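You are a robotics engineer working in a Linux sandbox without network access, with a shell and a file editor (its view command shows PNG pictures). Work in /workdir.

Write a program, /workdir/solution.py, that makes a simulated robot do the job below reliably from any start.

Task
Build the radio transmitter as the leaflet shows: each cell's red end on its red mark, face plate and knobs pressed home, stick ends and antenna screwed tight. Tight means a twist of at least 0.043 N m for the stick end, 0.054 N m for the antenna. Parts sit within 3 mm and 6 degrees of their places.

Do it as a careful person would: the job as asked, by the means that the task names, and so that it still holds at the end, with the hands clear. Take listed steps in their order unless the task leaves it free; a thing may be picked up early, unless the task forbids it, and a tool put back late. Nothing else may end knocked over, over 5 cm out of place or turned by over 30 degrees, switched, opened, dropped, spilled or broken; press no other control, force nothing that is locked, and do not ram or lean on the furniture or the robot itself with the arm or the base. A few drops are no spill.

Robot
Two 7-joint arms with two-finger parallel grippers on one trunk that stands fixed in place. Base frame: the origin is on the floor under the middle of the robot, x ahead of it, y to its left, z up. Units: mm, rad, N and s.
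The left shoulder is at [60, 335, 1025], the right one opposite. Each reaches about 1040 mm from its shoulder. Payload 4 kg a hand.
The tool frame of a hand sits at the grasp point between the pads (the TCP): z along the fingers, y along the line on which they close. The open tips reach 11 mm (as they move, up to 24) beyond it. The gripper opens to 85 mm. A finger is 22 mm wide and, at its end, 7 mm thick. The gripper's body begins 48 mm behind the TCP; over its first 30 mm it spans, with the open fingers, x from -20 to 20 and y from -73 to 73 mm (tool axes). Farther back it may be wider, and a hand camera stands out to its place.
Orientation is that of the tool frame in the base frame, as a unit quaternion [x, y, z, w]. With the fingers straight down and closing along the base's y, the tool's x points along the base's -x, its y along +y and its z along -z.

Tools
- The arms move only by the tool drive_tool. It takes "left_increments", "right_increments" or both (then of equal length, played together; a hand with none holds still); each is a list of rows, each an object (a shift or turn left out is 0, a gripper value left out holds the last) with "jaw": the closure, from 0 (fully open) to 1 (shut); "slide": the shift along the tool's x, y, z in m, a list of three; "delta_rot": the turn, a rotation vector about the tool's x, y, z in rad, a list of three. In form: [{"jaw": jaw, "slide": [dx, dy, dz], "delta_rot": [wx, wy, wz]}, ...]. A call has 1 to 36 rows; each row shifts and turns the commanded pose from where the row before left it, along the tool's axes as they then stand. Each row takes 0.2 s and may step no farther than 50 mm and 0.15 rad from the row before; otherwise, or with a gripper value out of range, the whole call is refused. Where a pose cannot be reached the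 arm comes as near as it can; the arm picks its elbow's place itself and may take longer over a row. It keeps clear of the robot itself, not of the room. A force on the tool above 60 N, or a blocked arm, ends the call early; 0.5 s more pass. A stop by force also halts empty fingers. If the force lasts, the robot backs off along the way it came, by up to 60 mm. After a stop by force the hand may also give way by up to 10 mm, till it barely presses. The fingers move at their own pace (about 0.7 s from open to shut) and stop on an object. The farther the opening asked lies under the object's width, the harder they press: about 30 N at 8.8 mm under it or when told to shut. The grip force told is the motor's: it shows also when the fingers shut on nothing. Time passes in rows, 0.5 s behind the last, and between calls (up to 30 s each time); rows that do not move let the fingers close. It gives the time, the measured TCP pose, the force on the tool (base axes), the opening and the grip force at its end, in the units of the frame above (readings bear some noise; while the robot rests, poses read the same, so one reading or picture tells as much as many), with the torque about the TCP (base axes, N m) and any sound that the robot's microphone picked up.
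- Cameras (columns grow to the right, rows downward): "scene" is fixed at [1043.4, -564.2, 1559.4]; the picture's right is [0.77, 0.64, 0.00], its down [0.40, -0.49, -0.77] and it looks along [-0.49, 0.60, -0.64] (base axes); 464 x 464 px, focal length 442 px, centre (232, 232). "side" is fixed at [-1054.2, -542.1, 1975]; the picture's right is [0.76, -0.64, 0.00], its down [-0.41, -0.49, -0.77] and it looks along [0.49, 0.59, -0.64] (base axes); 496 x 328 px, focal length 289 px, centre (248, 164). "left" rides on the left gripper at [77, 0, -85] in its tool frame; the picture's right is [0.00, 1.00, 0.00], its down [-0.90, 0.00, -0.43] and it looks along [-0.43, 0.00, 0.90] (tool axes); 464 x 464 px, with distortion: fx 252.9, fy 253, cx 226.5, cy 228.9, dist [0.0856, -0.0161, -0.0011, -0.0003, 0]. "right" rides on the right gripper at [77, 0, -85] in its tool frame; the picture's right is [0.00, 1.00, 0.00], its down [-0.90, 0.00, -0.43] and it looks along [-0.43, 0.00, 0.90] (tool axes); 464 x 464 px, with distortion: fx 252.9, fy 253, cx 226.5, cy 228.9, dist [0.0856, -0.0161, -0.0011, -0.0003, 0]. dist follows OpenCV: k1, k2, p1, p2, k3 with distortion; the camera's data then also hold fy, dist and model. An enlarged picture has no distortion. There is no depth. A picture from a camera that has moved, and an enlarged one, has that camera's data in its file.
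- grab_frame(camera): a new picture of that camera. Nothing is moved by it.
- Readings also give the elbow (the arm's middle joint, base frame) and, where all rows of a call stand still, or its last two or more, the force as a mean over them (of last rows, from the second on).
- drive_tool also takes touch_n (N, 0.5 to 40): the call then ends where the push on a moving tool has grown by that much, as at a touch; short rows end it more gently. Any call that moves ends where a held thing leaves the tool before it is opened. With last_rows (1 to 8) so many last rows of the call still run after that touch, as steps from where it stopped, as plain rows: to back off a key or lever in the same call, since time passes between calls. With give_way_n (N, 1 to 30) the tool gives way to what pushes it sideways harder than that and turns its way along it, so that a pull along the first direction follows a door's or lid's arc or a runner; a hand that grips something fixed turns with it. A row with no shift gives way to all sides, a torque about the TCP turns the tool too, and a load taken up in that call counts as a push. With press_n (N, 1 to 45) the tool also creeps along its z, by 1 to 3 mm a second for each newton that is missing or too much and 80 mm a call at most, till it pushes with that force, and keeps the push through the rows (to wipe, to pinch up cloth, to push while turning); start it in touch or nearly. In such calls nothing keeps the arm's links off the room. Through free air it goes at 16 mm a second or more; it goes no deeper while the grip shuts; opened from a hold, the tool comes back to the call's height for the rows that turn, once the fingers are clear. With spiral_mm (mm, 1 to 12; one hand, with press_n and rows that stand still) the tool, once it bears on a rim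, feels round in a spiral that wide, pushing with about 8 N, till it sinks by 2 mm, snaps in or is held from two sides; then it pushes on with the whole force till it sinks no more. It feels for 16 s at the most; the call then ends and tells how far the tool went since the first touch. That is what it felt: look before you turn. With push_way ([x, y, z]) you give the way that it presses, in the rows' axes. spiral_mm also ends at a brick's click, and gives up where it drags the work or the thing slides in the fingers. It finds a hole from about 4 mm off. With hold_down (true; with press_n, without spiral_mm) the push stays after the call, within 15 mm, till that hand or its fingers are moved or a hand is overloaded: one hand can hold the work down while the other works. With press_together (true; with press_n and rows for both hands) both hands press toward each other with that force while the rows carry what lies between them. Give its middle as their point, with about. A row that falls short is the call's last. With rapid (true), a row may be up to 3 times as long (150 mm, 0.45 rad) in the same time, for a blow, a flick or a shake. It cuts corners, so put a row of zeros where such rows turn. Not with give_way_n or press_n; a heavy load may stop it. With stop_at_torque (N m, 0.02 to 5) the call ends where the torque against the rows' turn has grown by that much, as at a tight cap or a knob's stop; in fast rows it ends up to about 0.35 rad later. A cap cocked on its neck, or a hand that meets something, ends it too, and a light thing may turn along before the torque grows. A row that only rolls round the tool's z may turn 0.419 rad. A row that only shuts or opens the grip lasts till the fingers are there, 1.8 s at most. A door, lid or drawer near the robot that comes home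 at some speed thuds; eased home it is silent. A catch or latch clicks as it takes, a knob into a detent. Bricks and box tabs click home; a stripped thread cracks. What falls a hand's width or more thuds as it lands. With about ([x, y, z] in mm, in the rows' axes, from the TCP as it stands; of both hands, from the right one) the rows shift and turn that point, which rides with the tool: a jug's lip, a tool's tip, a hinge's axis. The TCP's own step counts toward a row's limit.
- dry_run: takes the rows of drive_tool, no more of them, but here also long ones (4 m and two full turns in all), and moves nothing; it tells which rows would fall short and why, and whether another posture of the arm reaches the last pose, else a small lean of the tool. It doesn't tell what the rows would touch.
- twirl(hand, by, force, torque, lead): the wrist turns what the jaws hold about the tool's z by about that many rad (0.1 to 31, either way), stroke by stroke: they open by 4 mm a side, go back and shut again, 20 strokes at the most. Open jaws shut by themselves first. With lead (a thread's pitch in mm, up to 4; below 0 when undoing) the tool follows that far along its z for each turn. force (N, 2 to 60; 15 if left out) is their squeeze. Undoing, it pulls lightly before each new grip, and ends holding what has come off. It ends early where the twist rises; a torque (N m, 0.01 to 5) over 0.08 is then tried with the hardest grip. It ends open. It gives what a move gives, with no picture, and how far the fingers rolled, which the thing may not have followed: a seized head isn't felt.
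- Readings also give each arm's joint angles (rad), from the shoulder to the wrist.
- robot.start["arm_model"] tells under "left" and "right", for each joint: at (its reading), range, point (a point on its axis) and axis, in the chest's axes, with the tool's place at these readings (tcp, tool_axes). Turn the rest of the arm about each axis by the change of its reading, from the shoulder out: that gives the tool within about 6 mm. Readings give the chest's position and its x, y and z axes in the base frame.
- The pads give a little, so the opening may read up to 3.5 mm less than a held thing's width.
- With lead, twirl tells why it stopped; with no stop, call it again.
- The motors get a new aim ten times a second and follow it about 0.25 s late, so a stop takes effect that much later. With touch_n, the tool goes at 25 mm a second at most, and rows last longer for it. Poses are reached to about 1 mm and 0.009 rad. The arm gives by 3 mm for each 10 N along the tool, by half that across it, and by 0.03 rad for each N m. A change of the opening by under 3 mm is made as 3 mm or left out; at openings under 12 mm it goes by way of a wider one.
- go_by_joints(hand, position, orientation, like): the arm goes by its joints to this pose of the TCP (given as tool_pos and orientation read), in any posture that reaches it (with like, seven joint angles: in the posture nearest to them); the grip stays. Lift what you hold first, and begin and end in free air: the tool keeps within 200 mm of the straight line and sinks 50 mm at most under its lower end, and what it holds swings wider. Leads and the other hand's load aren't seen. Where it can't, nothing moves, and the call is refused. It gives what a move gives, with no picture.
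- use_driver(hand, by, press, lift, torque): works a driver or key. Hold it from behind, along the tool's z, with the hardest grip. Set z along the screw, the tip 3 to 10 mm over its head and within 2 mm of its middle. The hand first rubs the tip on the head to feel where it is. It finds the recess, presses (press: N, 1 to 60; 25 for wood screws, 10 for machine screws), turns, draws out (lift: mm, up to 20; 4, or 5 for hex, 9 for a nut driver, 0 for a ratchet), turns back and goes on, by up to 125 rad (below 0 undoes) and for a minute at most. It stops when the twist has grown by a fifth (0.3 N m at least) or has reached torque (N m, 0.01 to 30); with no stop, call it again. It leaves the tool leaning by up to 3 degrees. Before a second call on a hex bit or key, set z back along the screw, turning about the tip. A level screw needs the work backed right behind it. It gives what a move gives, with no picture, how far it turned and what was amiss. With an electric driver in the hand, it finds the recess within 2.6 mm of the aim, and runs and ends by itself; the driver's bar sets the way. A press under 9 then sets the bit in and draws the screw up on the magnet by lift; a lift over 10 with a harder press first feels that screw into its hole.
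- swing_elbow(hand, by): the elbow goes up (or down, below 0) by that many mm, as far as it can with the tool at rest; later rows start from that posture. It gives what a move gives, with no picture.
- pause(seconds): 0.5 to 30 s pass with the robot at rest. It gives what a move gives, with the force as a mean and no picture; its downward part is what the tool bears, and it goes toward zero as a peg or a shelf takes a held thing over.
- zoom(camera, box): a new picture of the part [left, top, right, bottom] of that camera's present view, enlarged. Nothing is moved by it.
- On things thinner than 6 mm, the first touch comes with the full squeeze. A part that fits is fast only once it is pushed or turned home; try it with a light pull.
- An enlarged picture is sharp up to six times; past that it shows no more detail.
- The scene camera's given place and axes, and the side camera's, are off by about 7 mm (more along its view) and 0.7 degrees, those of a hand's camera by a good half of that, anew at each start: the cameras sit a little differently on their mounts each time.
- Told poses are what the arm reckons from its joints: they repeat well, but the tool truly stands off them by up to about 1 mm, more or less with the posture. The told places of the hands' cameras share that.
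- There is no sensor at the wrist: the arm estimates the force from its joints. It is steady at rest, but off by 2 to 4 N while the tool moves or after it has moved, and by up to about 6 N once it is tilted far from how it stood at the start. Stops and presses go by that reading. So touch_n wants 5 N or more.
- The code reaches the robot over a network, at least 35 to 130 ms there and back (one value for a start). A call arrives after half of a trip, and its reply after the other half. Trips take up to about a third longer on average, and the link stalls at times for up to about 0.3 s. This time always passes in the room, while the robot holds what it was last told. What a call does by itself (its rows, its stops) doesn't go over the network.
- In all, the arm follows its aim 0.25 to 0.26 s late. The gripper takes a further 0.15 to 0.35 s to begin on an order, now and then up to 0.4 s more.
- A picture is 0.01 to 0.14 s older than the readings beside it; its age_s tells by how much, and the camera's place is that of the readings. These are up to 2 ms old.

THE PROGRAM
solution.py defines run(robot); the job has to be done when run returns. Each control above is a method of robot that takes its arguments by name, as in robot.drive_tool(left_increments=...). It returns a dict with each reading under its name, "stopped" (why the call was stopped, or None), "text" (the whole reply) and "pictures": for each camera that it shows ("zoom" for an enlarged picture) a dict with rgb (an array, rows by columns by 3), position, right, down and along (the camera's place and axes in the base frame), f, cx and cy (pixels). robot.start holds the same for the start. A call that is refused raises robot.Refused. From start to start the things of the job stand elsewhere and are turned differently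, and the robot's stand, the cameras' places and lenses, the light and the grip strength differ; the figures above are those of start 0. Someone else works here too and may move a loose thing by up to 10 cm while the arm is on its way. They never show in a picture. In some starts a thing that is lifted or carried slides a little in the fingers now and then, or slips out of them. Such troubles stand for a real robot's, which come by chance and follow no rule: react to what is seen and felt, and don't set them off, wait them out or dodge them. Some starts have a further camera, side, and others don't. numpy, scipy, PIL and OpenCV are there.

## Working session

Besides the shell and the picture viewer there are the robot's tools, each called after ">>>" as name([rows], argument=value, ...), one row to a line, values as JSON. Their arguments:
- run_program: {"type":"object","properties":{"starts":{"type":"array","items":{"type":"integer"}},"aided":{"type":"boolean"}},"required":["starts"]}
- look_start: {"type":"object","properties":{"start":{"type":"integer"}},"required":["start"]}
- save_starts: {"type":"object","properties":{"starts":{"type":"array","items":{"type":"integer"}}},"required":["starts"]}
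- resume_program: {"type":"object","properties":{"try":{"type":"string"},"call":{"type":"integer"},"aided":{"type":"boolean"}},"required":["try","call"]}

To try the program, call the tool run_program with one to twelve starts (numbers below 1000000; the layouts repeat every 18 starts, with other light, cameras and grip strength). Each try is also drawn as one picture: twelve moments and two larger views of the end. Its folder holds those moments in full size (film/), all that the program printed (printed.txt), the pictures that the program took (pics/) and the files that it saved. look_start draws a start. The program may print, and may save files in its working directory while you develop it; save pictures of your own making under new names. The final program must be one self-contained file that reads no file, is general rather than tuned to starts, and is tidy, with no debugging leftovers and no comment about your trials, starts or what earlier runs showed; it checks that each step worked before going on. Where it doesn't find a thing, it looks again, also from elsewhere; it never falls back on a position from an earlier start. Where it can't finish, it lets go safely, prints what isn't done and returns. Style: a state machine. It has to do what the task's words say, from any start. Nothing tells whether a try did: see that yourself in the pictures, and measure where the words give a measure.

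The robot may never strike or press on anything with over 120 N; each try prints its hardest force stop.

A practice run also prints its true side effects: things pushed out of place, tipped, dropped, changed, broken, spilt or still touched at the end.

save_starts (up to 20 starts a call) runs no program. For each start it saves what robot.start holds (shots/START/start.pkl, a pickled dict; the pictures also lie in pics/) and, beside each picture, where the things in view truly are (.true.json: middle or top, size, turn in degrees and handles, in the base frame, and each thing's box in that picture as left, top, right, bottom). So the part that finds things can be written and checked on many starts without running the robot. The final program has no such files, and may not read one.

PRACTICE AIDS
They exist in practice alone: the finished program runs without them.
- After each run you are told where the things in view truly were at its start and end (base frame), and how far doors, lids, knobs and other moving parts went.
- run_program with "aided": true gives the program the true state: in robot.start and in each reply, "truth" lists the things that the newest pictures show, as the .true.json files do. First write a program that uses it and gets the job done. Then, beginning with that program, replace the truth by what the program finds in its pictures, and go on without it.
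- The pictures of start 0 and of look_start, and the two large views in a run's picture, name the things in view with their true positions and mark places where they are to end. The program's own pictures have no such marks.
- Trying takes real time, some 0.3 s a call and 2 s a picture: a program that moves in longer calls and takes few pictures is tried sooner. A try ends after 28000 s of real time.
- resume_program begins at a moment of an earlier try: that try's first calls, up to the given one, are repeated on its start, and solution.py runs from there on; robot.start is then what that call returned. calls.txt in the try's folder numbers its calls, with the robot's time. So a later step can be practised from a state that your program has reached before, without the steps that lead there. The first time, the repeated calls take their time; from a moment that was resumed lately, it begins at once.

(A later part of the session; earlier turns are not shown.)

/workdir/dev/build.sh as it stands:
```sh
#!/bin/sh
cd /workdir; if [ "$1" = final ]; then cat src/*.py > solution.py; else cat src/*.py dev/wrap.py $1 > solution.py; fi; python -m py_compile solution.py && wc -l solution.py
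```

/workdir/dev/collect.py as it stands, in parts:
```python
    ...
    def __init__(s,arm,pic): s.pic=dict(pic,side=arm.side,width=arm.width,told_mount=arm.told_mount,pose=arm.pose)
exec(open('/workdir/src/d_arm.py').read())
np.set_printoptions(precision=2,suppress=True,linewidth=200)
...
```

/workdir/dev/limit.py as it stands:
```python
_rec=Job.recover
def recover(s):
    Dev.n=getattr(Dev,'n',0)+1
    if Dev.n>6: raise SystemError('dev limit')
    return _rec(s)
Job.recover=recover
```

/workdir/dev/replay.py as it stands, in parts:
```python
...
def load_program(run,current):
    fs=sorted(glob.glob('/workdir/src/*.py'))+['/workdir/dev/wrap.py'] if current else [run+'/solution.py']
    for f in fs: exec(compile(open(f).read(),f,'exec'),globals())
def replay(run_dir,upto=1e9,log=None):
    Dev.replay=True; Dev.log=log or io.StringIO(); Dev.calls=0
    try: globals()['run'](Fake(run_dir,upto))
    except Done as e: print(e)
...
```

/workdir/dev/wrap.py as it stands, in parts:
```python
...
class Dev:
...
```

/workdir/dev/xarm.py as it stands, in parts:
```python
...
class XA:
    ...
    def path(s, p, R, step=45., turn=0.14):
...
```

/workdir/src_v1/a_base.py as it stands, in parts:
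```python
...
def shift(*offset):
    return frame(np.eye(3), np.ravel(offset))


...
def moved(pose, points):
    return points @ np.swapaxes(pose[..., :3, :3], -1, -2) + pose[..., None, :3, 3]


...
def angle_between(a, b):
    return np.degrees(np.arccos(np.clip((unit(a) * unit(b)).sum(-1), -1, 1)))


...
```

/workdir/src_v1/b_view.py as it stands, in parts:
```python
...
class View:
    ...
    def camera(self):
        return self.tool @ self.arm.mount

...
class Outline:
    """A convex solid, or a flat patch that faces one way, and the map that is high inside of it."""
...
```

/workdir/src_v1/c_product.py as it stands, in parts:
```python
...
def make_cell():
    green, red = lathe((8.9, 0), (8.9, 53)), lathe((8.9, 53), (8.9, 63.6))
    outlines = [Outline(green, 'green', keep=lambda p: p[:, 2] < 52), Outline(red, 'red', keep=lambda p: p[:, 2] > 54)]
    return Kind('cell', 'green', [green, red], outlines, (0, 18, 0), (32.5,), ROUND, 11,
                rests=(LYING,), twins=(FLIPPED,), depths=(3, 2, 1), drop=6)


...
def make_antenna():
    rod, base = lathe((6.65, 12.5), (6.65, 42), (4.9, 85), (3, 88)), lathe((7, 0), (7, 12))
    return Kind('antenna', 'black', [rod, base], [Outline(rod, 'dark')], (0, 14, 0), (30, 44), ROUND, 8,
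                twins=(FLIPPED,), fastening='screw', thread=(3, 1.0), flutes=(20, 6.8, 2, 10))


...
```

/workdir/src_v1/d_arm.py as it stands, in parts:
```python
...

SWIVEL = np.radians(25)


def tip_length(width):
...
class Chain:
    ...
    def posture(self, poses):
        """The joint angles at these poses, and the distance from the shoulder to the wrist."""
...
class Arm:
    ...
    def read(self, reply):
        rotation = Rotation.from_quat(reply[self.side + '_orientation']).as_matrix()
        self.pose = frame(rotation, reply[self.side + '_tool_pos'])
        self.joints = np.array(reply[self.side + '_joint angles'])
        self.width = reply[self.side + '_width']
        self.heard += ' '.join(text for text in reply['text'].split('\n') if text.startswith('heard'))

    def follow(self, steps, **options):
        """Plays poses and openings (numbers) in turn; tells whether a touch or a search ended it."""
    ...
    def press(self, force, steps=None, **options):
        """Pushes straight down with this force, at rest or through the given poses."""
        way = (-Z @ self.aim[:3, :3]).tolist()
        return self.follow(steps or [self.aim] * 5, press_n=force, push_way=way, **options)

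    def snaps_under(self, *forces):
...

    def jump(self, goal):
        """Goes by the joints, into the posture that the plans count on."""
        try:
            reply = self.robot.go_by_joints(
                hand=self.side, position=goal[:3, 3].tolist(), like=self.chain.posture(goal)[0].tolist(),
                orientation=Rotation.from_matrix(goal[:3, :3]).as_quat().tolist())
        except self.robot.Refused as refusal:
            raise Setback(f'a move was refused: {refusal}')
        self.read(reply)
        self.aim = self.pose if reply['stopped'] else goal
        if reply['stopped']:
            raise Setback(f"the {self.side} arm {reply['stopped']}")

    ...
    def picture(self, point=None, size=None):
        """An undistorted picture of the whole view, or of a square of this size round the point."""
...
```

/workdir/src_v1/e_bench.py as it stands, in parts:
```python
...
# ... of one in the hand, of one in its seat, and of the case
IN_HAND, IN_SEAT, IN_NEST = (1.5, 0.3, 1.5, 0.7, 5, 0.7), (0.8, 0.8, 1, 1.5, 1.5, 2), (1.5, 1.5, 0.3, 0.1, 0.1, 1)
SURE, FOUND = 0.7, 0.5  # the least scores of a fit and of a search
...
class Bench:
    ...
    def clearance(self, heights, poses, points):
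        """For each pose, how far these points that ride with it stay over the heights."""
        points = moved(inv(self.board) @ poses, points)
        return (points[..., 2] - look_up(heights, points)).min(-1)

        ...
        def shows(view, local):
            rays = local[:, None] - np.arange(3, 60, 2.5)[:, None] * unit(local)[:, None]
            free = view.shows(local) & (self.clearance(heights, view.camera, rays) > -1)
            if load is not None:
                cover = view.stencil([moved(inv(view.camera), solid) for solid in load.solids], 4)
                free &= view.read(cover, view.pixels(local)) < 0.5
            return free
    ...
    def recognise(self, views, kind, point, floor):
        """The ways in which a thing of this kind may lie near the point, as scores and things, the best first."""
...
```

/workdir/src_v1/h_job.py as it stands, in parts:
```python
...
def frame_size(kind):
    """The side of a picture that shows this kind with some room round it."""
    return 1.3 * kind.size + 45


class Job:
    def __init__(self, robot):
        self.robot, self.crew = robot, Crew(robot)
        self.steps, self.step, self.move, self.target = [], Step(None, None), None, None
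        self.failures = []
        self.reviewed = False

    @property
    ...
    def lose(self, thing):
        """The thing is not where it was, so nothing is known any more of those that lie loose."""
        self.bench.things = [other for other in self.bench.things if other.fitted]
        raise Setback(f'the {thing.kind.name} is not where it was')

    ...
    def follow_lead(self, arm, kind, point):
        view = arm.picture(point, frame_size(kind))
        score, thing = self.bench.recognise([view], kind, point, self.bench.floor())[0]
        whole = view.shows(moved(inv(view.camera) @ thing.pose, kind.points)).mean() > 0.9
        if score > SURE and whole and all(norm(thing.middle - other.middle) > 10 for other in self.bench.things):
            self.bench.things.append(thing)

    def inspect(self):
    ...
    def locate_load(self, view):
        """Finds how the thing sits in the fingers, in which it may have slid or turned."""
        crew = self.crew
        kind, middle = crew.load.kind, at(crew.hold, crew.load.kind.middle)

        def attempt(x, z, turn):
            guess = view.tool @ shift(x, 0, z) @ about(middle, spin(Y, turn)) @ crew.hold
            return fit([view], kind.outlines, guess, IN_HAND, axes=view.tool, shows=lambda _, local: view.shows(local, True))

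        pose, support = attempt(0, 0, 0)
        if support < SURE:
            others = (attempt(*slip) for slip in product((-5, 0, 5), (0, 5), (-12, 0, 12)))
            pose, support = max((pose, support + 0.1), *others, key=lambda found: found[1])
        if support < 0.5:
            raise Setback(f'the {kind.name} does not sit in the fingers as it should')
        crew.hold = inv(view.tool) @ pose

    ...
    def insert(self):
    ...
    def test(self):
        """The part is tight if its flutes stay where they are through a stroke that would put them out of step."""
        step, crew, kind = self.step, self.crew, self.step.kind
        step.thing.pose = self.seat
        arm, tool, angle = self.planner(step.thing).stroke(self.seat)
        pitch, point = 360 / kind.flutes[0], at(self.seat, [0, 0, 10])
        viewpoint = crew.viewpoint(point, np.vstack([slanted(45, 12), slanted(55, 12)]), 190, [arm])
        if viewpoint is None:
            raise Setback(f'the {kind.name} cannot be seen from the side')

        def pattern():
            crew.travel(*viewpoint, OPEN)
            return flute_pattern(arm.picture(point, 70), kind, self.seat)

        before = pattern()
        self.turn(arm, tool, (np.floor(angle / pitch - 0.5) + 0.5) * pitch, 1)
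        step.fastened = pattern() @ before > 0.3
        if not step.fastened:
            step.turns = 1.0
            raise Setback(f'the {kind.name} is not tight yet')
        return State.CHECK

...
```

```bash
cd /workdir; awk '/^INSERT #(211|235|424|448|498)/{p=1} /^(CHECK|TEST)/{p=0} p' runs/020_start0/log.txt | cut -c1-220 | awk 'BEGIN{n=0} /^[A-Z]/{n=0} {n++; if(n<16) print}'
```

```text
INSERT #211 t327 face plate
    .l n2 [684.5  -4.7 834.8] e[ 0.1 -0.3 -0.5] a0.2 F[-2.6 -1.4 -1.1] w14.0  
    .l n14 [684.9  -4.7 818.5] e[ 0.5 -0.3  3.2] a0.1 F[-3.  -2.3  1. ] w14.0 touch=6 stopped in row 14 (left hand): the force on the tool changed by as muc
    .l n5 [685.2  -5.  818.3] e[ 0.3 -0.3 -0.2] a0.0 F[-7.5  0.7 14.7] w14.0 press=16 
    .l n5 [685.1  -5.1 817.4] e[-0.1 -0.1 -0.9] a0.3 F[-8.9  2.  18.7] w14.0 press=22 heard: snap
    .l n1 [685.1  -5.1 817.5] e[ 0.  -0.   0.1] a0.0 F[-2.2 -1.1  0.2] w18.4  
    .l n3 [684.4  -4.6 834.5] e[ -0.7   0.5 -15.9] a0.0 F[-1.3 -1.  -0.7] w18.4  
INSERT #235 t373 stick end
    .r n3 [713.1  28.5 840.9] e[ 0.4  0.1 -0.6] a0.2 F[-0.8 -0.2  0.3] w14.7  
    .r n8 [712.7  28.7 838.2] e[0.  0.3 7.7] a0.3 F[ 0.3 -0.8  0.1] w14.7 touch=6 stopped in row 8 (right hand): the force on the tool changed by as muc
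    .r n5 [709.4  25.4 831.2] e[-3.3 -3.3 -7. ] a1.4 F[4.3 1.  7.3] w14.7 press=12 spira=4 the right tool went since the first touch: [-3.2, -2.4, -1.7]
    .r n1 [709.3  25.4 831.1] e[-0.1 -0.  -0.1] a0.1 F[ 0.1  1.2 -0.3] w19.1  
    .r n3 [704.9  25.8 859.7] e[-4.5  0.4 -8.2] a0.8 F[ 0.6 -0.6 -1.2] w19.1  
SCREW #240 t397 stick end
    .r n26 [ 452.  -380.5  999.5] e[ 2.1 -0.6 -0.4] a0.5 F[ 0.6 -0.1  1.4] w85.1  
    .l n15 [709.1  43.6 867.3] e[ 0.4  0.5 -1.6] a0.3 F[-3.1 -2.   0.1] w23.2  
   fit locate_case face plate sup 0.90 d[-2.6 -4.1  0.3] r[-0.  -0.   0.2] TRUE d[-0.9  0.5 -0.3] y-90 t0
    .l n10 [707.1  39.5 838.9] e[ 1.2  0.5 -0.2] a0.4 F[-2.  -1.9  0.4] w23.2 touch=7 
    .l n2 [705.5  39.6 838.7] e[-0.4  0.6 -0.4] a0.5 F[-3.1 -1.7  0.6] w14.5  
    .l n14 [713.5  48.6 838.2] e[ 0.8 -0.6 -0.9] a0.2 F[-3.3 -1.1  4.9] w14.5 press=4 
    .l n15 [706.4  39.2 836.3] e[ 0.5  0.2 -2.8] a0.4 F[-3.  -1.7 -0.6] w23.2  
    .l n2 [705.5  38.8 837. ] e[-0.4 -0.2 -1.8] a0.1 F[-3.  -2.3 -0.6] w14.7  
    .l n14 [713.3  49.6 836.6] e[ 0.6  0.4 -2.3] a0.1 F[-1.  -1.   3.4] w14.7 press=4 
    .l n15 [705.1  37.7 835.5] e[-0.8 -1.3 -3.3] a0.3 F[-2.1 -1.3  0. ] w23.2  
    .l n2 [705.9  39.1 837.1] e[-0.   0.1 -1.5] a0.2 F[-2.1 -3.1  0.8] w14.7  
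    .l n14 [713.2  49.3 836.7] e[ 0.5  0.1 -1.9] a0.3 F[-1.8 -0.3  4.8] w14.7 press=4 
    .l n15 [705.4  39.  835.4] e[-0.5  0.  -3.2] a0.4 F[-1.9 -2.2 -0.3] w23.2  
    .l n16 [712.8  48.9 837.7] e[ 0.1 -0.3 -0.7] a0.4 F[ 0.1 -1.1 -1.2] w14.7  
INSERT #424 t964 menu knob
    .r n2 [619.6 -67.4 833. ] e[-0.6  0.   0.1] a0.4 F[ 0.4  1.5 -1. ] w27.1  
    .r n1 [619.4 -67.  832.7] e[-0.8  0.4 -0.2] a0.4 F[-0.2  1.   0.1] w27.1  
    .r n1 [620.1 -67.4 833.2] e[-0.1  0.   0.3] a0.3 F[-0.6  1.  -0.2] w27.1  
    .r n11 [619.8 -67.4 824.3] e[-0.4  0.   6.4] a0.4 F[-1.3 -0.1 -0.7] w27.1 touch=6 stopped in row 10 (right hand): the force on the tool changed by as mu
    .r n5 [620.1 -67.1 817.3] e[ 0.3  0.3 -7. ] a0.2 F[-6.3 -3.2 16. ] w27.1 press=16 
    .r n5 [620.5 -67.  815.8] e[ 0.4  0.1 -1.5] a0.4 F[-7.5 -3.7 21. ] w27.1 press=22 heard: snap
    .r n1 [620.4 -67.1 815.7] e[-0.1 -0.1 -0.1] a0.0 F[-1.3 -0.7  0.3] w30.8  
    .r n2 [620.2 -67.5 828.7] e[ -0.3  -0.5 -15.1] a0.5 F[ 0.1 -0.3 -0.9] w30.8  
INSERT #448 t1003 trim knob
    .l n2 [755.9  58.6 832.7] e[-0.4  0.2 -0.5] a0.4 F[-2.4 -1.5 -0.8] w16.3  
    .l n10 [756.1  57.4 824.2] e[-0.2 -1.   6. ] a0.2 F[-4.2 -1.8  0.3] w16.3 touch=6 stopped in row 10 (left hand): the force on the tool changed by as muc
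    .l n5 [758.4  57.2 822. ] e[ 2.3 -0.2 -2.2] a0.8 F[-5.2 -0.8 13. ] w16.3 press=16 
    .l n5 [757.9  57.4 819.8] e[-0.5  0.2 -2.2] a0.2 F[-11.1   0.7  21.7] w16.3 press=22 
    .l n1 [757.8  57.4 819.8] e[-0.1  0.   0. ] a0.1 F[-1.8 -0.8 -0.8] w20.5  
    .l n2 [756.5  57.8 829.1] e[ -1.4   0.4 -20.2] a0.8 F[-1.3 -1.9 -1.9] w20.5  
PRESS #454 t1013 trim knob
    .l n4 [760.8  58.3 837.1] e[ -0.9   0.6 -12.4] a0.5 F[-2.5 -0.6 -0.4] w10.3  
    .l n1 [760.8  58.3 837. ] e[-0.5  0.4 -7.6] a0.2 F[-2.7 -0.4 -0.3] w0.0  
    .l n7 [761.4  57.9 832.1] e[-0.3  0.2  3.6] a0.3 F[-2.5 -1.4  1. ] w0.0 touch=6 stopped in row 7 (left hand): the force on the tool changed by as much
    .l n5 [761.2  57.8 830.5] e[-0.2 -0.1 -1.6] a0.4 F[-10.8   1.2  23.6] w0.0 press=26 heard: snap
    .l n3 [762.   58.6 838.5] e[  0.3   0.9 -20. ] a0.5 F[-1.5 -1.  -0.9] w0.0  
INSERT #498 t1098 antenna
    .r n9 [755.9 -10.8 850.3] e[-0.1 -0.3 -0.5] a0.4 F[-0.6 -0.1 -1.5] w13.6  
    .r n9 [755.6 -11.1 837. ] e[-0.4 -0.6 -0.8] a0.4 F[-0.5  0.  -1.3] w13.6 touch=6 
    .r n1 [755.9 -10.9 838.4] e[ 0.1 -0.2  0.9] a0.2 F[ 0.2  1.3 -0.6] w18.4  
    .r n6 [756.5 -10.6 920.2] e[0.7 0.2 0.3] a0.1 F[-0.4 -0.4 -1.7] w18.4  
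SCREW #502 t1106 antenna
    .r n6 [756.8 -10.9 921.7] e[-0.2  0.6  0. ] a0.3 F[ 0.9 -1.   0.7] w22.3  
   fit locate_case face plate sup 0.99 d[ 0.3 -1.2  0.3] r[ 0.   0.  -0.1] TRUE d[ 0.1 -0.6  1.3] y-90 t0
    .r n28 [756.6 -12.8 840. ] e[-0.6 -0.1  1.2] a0.3 F[ 0.5  0.5 -0.8] w22.3 touch=7 
    .r n2 [756.8 -13.1 839.6] e[-0.4 -0.4  0.8] a0.3 F[-0.4  0.  -0.4] w13.6  
    .r n12 [751.9  -1.2 839.1] e[-1.   1.5  0.3] a0.1 F[-4.   1.8  3.4] w13.6 press=4 
    .r n13 [758.1 -13.8 835.1] e[ 0.9 -1.1 -3.7] a0.3 F[-0.1  0.3 -1. ] w22.1  
    .r n2 [756.8 -13.  837.9] e[-0.4 -0.3 -0.7] a0.1 F[-2.6 -1.3  1.6] w13.6  
    .r n12 [751.5  -0.7 837.2] e[-1.4  2.  -1.4] a0.2 F[-7.7  0.3  4.2] w13.6 press=4 
    .r n13 [760.4 -15.4 835.7] e[ 3.2 -2.7 -2.9] a0.3 F[-1.7  1.5 -0.1] w22.3  
    .r n2 [757.2 -12.1 835.8] e[-0.   0.6 -2.5] a0.2 F[-1.8 -0.3 -0.1] w13.6  
    .r n12 [752.   -0.8 834.9] e[-0.9  1.9 -3.4] a0.2 F[-6.7  2.   3.8] w13.6 press=4 
    .r n13 [760.1 -17.  835.1] e[ 2.9 -4.3 -3.2] a0.3 F[-1.6 -1.  -0.7] w22.3  
    .r n14 [752.2  -2.1 835.7] e[-0.7  0.6 -2.4] a0.3 F[-3.   1.3 -0.2] w13.6  
    .r n13 [759.4 -13.8 838.6] e[ 2.2 -1.1  0.5] a0.6 F[ 1.  -0.9 -1.2] w22.3  
```

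```bash
cd /workdir; python - <<'E'
import re
def sub(f,a,b):
    s=open('src/'+f).read(); assert s.count(a)==1,(f,a,s.count(a)); open('src/'+f,'w').write(s.replace(a,b))
sub('d_arm.py','''        """Pushes straight down with this force, at rest or through the given poses."""
        way = (-Z @ self.aim[:3, :3]).tolist()
        return self.follow(steps or [self.aim] * 5, press_n=force, push_way=way, **options)
''','''        """Pushes straight down with this force, at rest or through the given poses, and lets up again."""
        way = (-Z @ self.aim[:3, :3]).tolist()
        self.follow(steps or [self.aim] * 5, press_n=force, push_way=way, **options)
        try:
            self.jump(self.pose, self.joints)
        except Setback:
            self.aim = shift(0, 0, -GIVE * force) @ self.pose
''')
sub('d_arm.py','''SWIVEL = np.radians(25)
''','''SWIVEL = np.radians(25)
GIVE = 0.67  # how far a pressing tool is commanded beyond its place, for each newton
''')
sub('d_arm.py','''    def jump(self, goal):
        """Goes by the joints, into the posture that the plans count on."""
        try:
            reply = self.robot.go_by_joints(
                hand=self.side, position=goal[:3, 3].tolist(), like=self.chain.posture(goal)[0].tolist(),
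''','''    def jump(self, goal, joints=None):
        """Goes by the joints, into this posture or else the one that the plans count on."""
        joints = self.chain.posture(goal)[0] if joints is None else joints
        try:
            reply = self.robot.go_by_joints(
                hand=self.side, position=goal[:3, 3].tolist(), like=joints.tolist(),
''')
sub('e_bench.py','(1.5, 1.5, 0.3, 0.1, 0.1, 1)','(1.5, 1.5, 1.2, 0.1, 0.1, 1)')
sub('c_product.py','''    outlines = [Outline(green, 'green', keep=lambda p: p[:, 2] < 52), Outline(red, 'red', keep=lambda p: p[:, 2] > 54)]
''','''    outlines = [Outline(green, 'green', keep=lambda p: p[:, 2] < 52, rough=0.4),
                Outline(red, 'red', keep=lambda p: p[:, 2] > 54, rough=0.4)]
''')
sub('c_product.py','flutes=(20, 6.8, 2, 10)','flutes=(18, 6.8, 2, 10)')
sub('h_job.py','(np.floor(angle / pitch - 0.5) + 0.5) * pitch','(angle // pitch - 1 / 3) * pitch')
sub('h_job.py','''        if support < SURE:
            others = (attempt(*slip) for slip in product((-5, 0, 5), (0, 5), (-12, 0, 12)))
            pose, support = max((pose, support + 0.1), *others, key=lambda found: found[1])
        if support < 0.5:
''','''        if support < SURE:
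            others = (attempt(*slip) for slip in product((-5, 0, 5), (0, 5), (-12, 0, 12)))
            pose, support = max((pose, support + 0.15), *others, key=lambda found: found[1])
        if support < 0.55:
''')
sub('h_job.py','''        view = arm.picture(point, frame_size(kind))
        score, thing = self.bench.recognise([view], kind, point, self.bench.floor())[0]
        whole = view.shows(moved(inv(view.camera) @ thing.pose, kind.points)).mean() > 0.9
        if score > SURE and whole and all(norm(thing.middle - other.middle) > 10 for other in self.bench.things):
            self.bench.things.append(thing)
''','''        """Takes note of a thing of this kind near the point, if a closer look shows one that could be there."""
        bench = self.bench
        view, floor = arm.picture(point, frame_size(kind)), bench.floor()
        score, thing = bench.recognise([view], kind, point, floor)[0]
        shown = view.shows(moved(inv(view.camera) @ thing.pose, kind.skin)).mean()
        doubt = 0.15 * sum(other.kind is kind and norm(other.middle - thing.middle) < 20 for other in self.lost)
        if score * shown > SURE + min(doubt, 0.3) and bench.clearance(floor, thing.pose, (kind.points + kind.middle) / 2) > -6 \\
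                and all(norm(thing.middle - other.middle) > 10 for other in bench.things):
            bench.things.append(thing)
''')
sub('h_job.py','''        self.failures = []
        self.reviewed = False
''','''        self.failures, self.lost = [], []  # tool poses that did not work; things that were not where they seemed
        self.reviewed = False
''')
sub('h_job.py','''        self.bench.things = [other for other in self.bench.things if other.fitted]
''','''        self.lost.append(thing)
        self.bench.things = [other for other in self.bench.things if other.fitted]
''')
E
cat > dev/t13.py <<'E'
# re-evaluates selected fits of a recorded run with other spreads
import sys,glob; sys.path.insert(0,'/workdir/dev')
import replay as R
rd=glob.glob('/workdir/runs/'+sys.argv[1])[0]
R.load_program(rd,False)
import numpy as np
_fit=R.fit
def fit(views,outlines,pose,spread,*a,**k):
    who=sys._getframe(1).f_code.co_name
    if who=='locate_case':
        out=[]
        for z in (0.3,1.2,2.5):
            p,s=_fit(views,outlines,pose,(1.5,1.5,z,0.1,0.1,1),*a,**k); out.append('%s %.2f'%(p[:3,3],s))
        print(R.Dev.calls,'lean %.0f'%R.angle_between(views[0].camera[:3,3]-pose[:3,3],R.Z),out)
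    return _fit(views,outlines,pose,spread,*a,**k)
R.fit=fit
R.replay(rd)
E
python dev/t13.py 020_start0
```

```text
82 lean 19 ['[684.4  -5.3 752.5] 0.76', '[684.4  -5.3 752.6] 0.77', '[684.4  -5.3 752.7] 0.80']
101 lean 22 ['[685.3  -5.1 752.6] 0.79', '[685.3  -5.1 752.6] 0.79', '[685.3  -5.1 752.6] 0.79']
122 lean 10 ['[685.5  -5.1 752.5] 0.87', '[685.5  -5.1 752.3] 0.84', '[685.5  -5.1 752.2] 0.83']
141 lean 16 ['[685.   -3.7 752.5] 0.74', '[684.9  -3.8 752.6] 0.78', '[684.9  -3.8 752.6] 0.78']
160 lean 15 ['[685.5  -4.8 752.9] 0.94', '[685.6  -4.7 753.3] 0.90', '[685.6  -4.7 753.3] 0.90']
180 lean 4 ['[684.7  -5.  752.8] 0.81', '[684.6  -5.1 752.5] 0.80', '[684.6  -5.1 752.5] 0.80']
189 lean 11 ['[684.6  -4.8 752.8] 0.96', '[684.6  -4.8 752.8] 0.96', '[684.6  -4.8 752.8] 0.96']
202 lean 9 ['[684.6  -4.6 751.5] 0.93', '[684.6  -4.6 751.2] 0.93', '[684.6  -4.6 751.2] 0.92']
234 lean 40 ['[685.7  -1.3 783.9] 0.68', '[685.4  -3.7 786. ] 1.00', '[685.4  -4.1 786.3] 1.00']
243 lean 22 ['[683.1  -5.5 784.2] 0.90', '[683.1  -5.4 784.3] 0.89', '[683.1  -5.4 784.3] 0.89']
298 lean 30 ['[683.7  -5.  784.4] 0.98', '[683.8  -5.  784.4] 0.98', '[683.8  -5.  784.4] 0.98']
340 lean 61 ['[684.   -3.3 785.6] 0.80', '[684.2  -4.2 786.4] 0.96', '[684.2  -4.2 786.4] 0.96']
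348 lean 15 ['[684.5  -5.4 785.6] 0.98', '[684.5  -5.4 785.6] 0.98', '[684.5  -5.4 785.5] 0.98']
403 lean 14 ['[684.8  -5.4 785.6] 0.97', '[684.8  -5.4 785.7] 0.97', '[684.8  -5.4 785.7] 0.97']
423 lean 12 ['[684.7  -5.1 785.8] 0.99', '[684.7  -5.1 785.9] 0.99', '[684.7  -5.1 785.9] 0.99']
447 lean 41 ['[685.7  -3.8 785.6] 0.88', '[685.6  -3.8 785.3] 0.88', '[685.6  -3.8 785.1] 0.85']
473 lean 35 ['[685.   -3.6 785.5] 0.75', '[685.   -3.4 785.1] 0.73', '[685.   -3.3 784.9] 0.73']
497 lean 21 ['[685.8  -4.4 785.5] 0.74', '[685.8  -4.4 785.6] 0.74', '[685.8  -4.4 785.6] 0.74']
504 lean 20 ['[686.1  -5.6 785.8] 0.99', '[686.1  -5.6 786. ] 0.99', '[686.1  -5.6 786. ] 0.99']
541 lean 21 ['[685.2  -5.3 786. ] 0.99', '[685.2  -5.3 786.1] 0.99', '[685.2  -5.3 786.2] 0.99']
551 lean 12 ['[685.4  -4.8 785.7] 1.00', '[685.4  -4.8 785.7] 1.00', '[685.4  -4.8 785.6] 1.00']
The transmitter is built.
```

```bash
cd /workdir; sed -i 's/(1.5, 1.5, 1.2, 0.1, 0.1, 1)/(1.5, 1.5, 1.5, 0.1, 0.1, 1)/' src/e_bench.py; sed -i 's/Dev.n>6/Dev.n>7/' dev/limit.py; dev/build.sh dev/limit.py; python dev/replay.py 020_start0 'xx' 0 120 cur 2>&1 | tail -3; tail -30 v/replay.txt | cut -c1-150; df -h /workdir | tail -1; du -sh runs/020_start0
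```

```text
1868 solution.py
    while len(L)%nc: L.append(np.zeros_like(L[0]))
          ~~~~~~^~~
ZeroDivisionError: integer modulo by zero
    .l n15 [630.2 -10.3 967.3] e[-0.5  0.2 -0.3] a0.3 F[-1.3 -1.  -0.4] w85.1  
    .l n38 [600.5  39.2 952. ] e[ 0.1 -0.2 -0. ] a0.2 F[-2.9 -1.4 -1.6] w85.1  
   mount left 4 [ 2.3 -1.6  1.1] [0.1 0.7 0.3] case [684.6  -4.5 751.2] y0.0 t0.0 bal [ 98.7 104.2 102.3]
    .l n21 [450.2 380.2 999.9] e[ 0.3  0.1 -0. ] a0.3 F[-0.1 -0.7 -1.2] w85.1  
    .r n10 [ 559.7 -199.8  950.6] e[-0.3  0.2  0.6] a0.3 F[ 0.2  1.9 -1.7] w85.1  
    .r n1 [ 559.7 -200.1  950. ] e[-0.2 -0.2 -0.2] a0.2 F[ 0.9  2.3 -1.3] w13.6  
    .r n1 [ 559.7 -200.1  950.1] e[-0.1 -0.1 -0. ] a0.1 F[ 0.7  2.3 -1.3] w85.1  
    .r n8 [612.4  -1.6 934.6] e[ 0.4  0.5 -0.2] a0.4 F[-1.7  1.   0.3] w85.1  
    .r n15 [600.  -20.2 960.3] e[-0.1 -0.2 -0.2] a0.3 F[ 0.6  1.9 -0.4] w85.1  
    .r n15 [628.1  -1.8 971. ] e[ 0.2 -0.2 -0.2] a0.3 F[-0.9  1.1 -0.9] w85.1  
    .r n38 [605.1 -45.2 959.2] e[0.4 0.8 0.8] a0.4 F[-0.5  1.9  0. ] w85.1  
   mount right 4 [ 1.3 -2.8  6.7] [ 0.1  0.  -0. ] case [684.7  -4.7 752.6] y0.1 t0.0 bal [ 96.3 100.5  94.5]
   red [-1, -1]
CHOOSE #33 t75 
SURVEY #33 t75 radio module
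    .r n21 [ 450.6 -379.7 1000. ] e[0.7 0.2 0.1] a0.1 F[-1.2  1.4  0.3] w85.1  
    .l n10 [559.3 214.6 951.7] e[-0.  -0.6 -0.2] a0.2 F[-2.4 -2.3  0.4] w85.1  
   fit find_plate face plate sup 0.94 d[-0.9 -0.4  1. ] r[-0.1 -0.1 -0. ] TRUE d[-0.3  0.4  1.4] y-90 t0
   ways menu knob 1 1.15 [564.5  22.4 759.9] y-3.2 t0.0 TRUE d[-0.5  0.4 -0.1] y162 t0
   ways trim knob 1 1.15 [533.7 237.4 760.4] y3.0 t0.0 TRUE d[-0.3  0.4  0.4] y114 t0
   ways trim knob 1 1.12 [596.6 191.5 760.4] y2.0 t0.0 TRUE d[-0.4  0.5  0.4] y18 t0
    .l n6 [559.6  64.7 951.1] e[ 0.  -0.5 -0.8] a0.2 F[-3.2 -1.6 -1.3] w85.1  
   ways stick gimbal 1 1.04 [ 527.7 -150.1  777.9] y55.4 t0.1 TRUE d[-0.3  0.9 -0.1] y56 t0
   ways stick gimbal 1 0.61 [487.5 302.2 761.8] y132.8 t70.3 TRUE d[-40.5 453.2 -16.2] y56 t0
   ways antenna 1 0.70 [476.  316.4 746.9] y179.8 t90.0 ; 0.65 [476.  318.3 746.9] y2.5 t90.0 TRUE d[-304.   593.4  -49.1] y-90 t0
   ways cell 1 1.15 [ 569.2 -204.4  760.8] y-90.5 t90.0 TRUE d[-0.8 -0.4 -0.2] y0 t10
   ways display module 1 0.85 [ 689.  -192.3  764.9] y47.2 t0.1 TRUE d[ 0.  -0.3 -0.1] y-43 t0
   ways stick end 1 1.04 [ 608.6 -126.4  759.4] y13.3 t87.0 ; 0.97 [ 608.9 -126.1  759.5] y19.3 t87.0 TRUE d[-0.4  0.6  0.4] y28 t86
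    .l n6 [559.6  64.7 951.1] e[ -0.2 149.5  -0.8] a0.2 FNone w85.1  6.05 times; it has an f, cx and cy of its own
END t86 calls 48 real 10 cpu 10
/dev/vda        252G  2.6G   79G   4% /
73M	runs/020_start0
```

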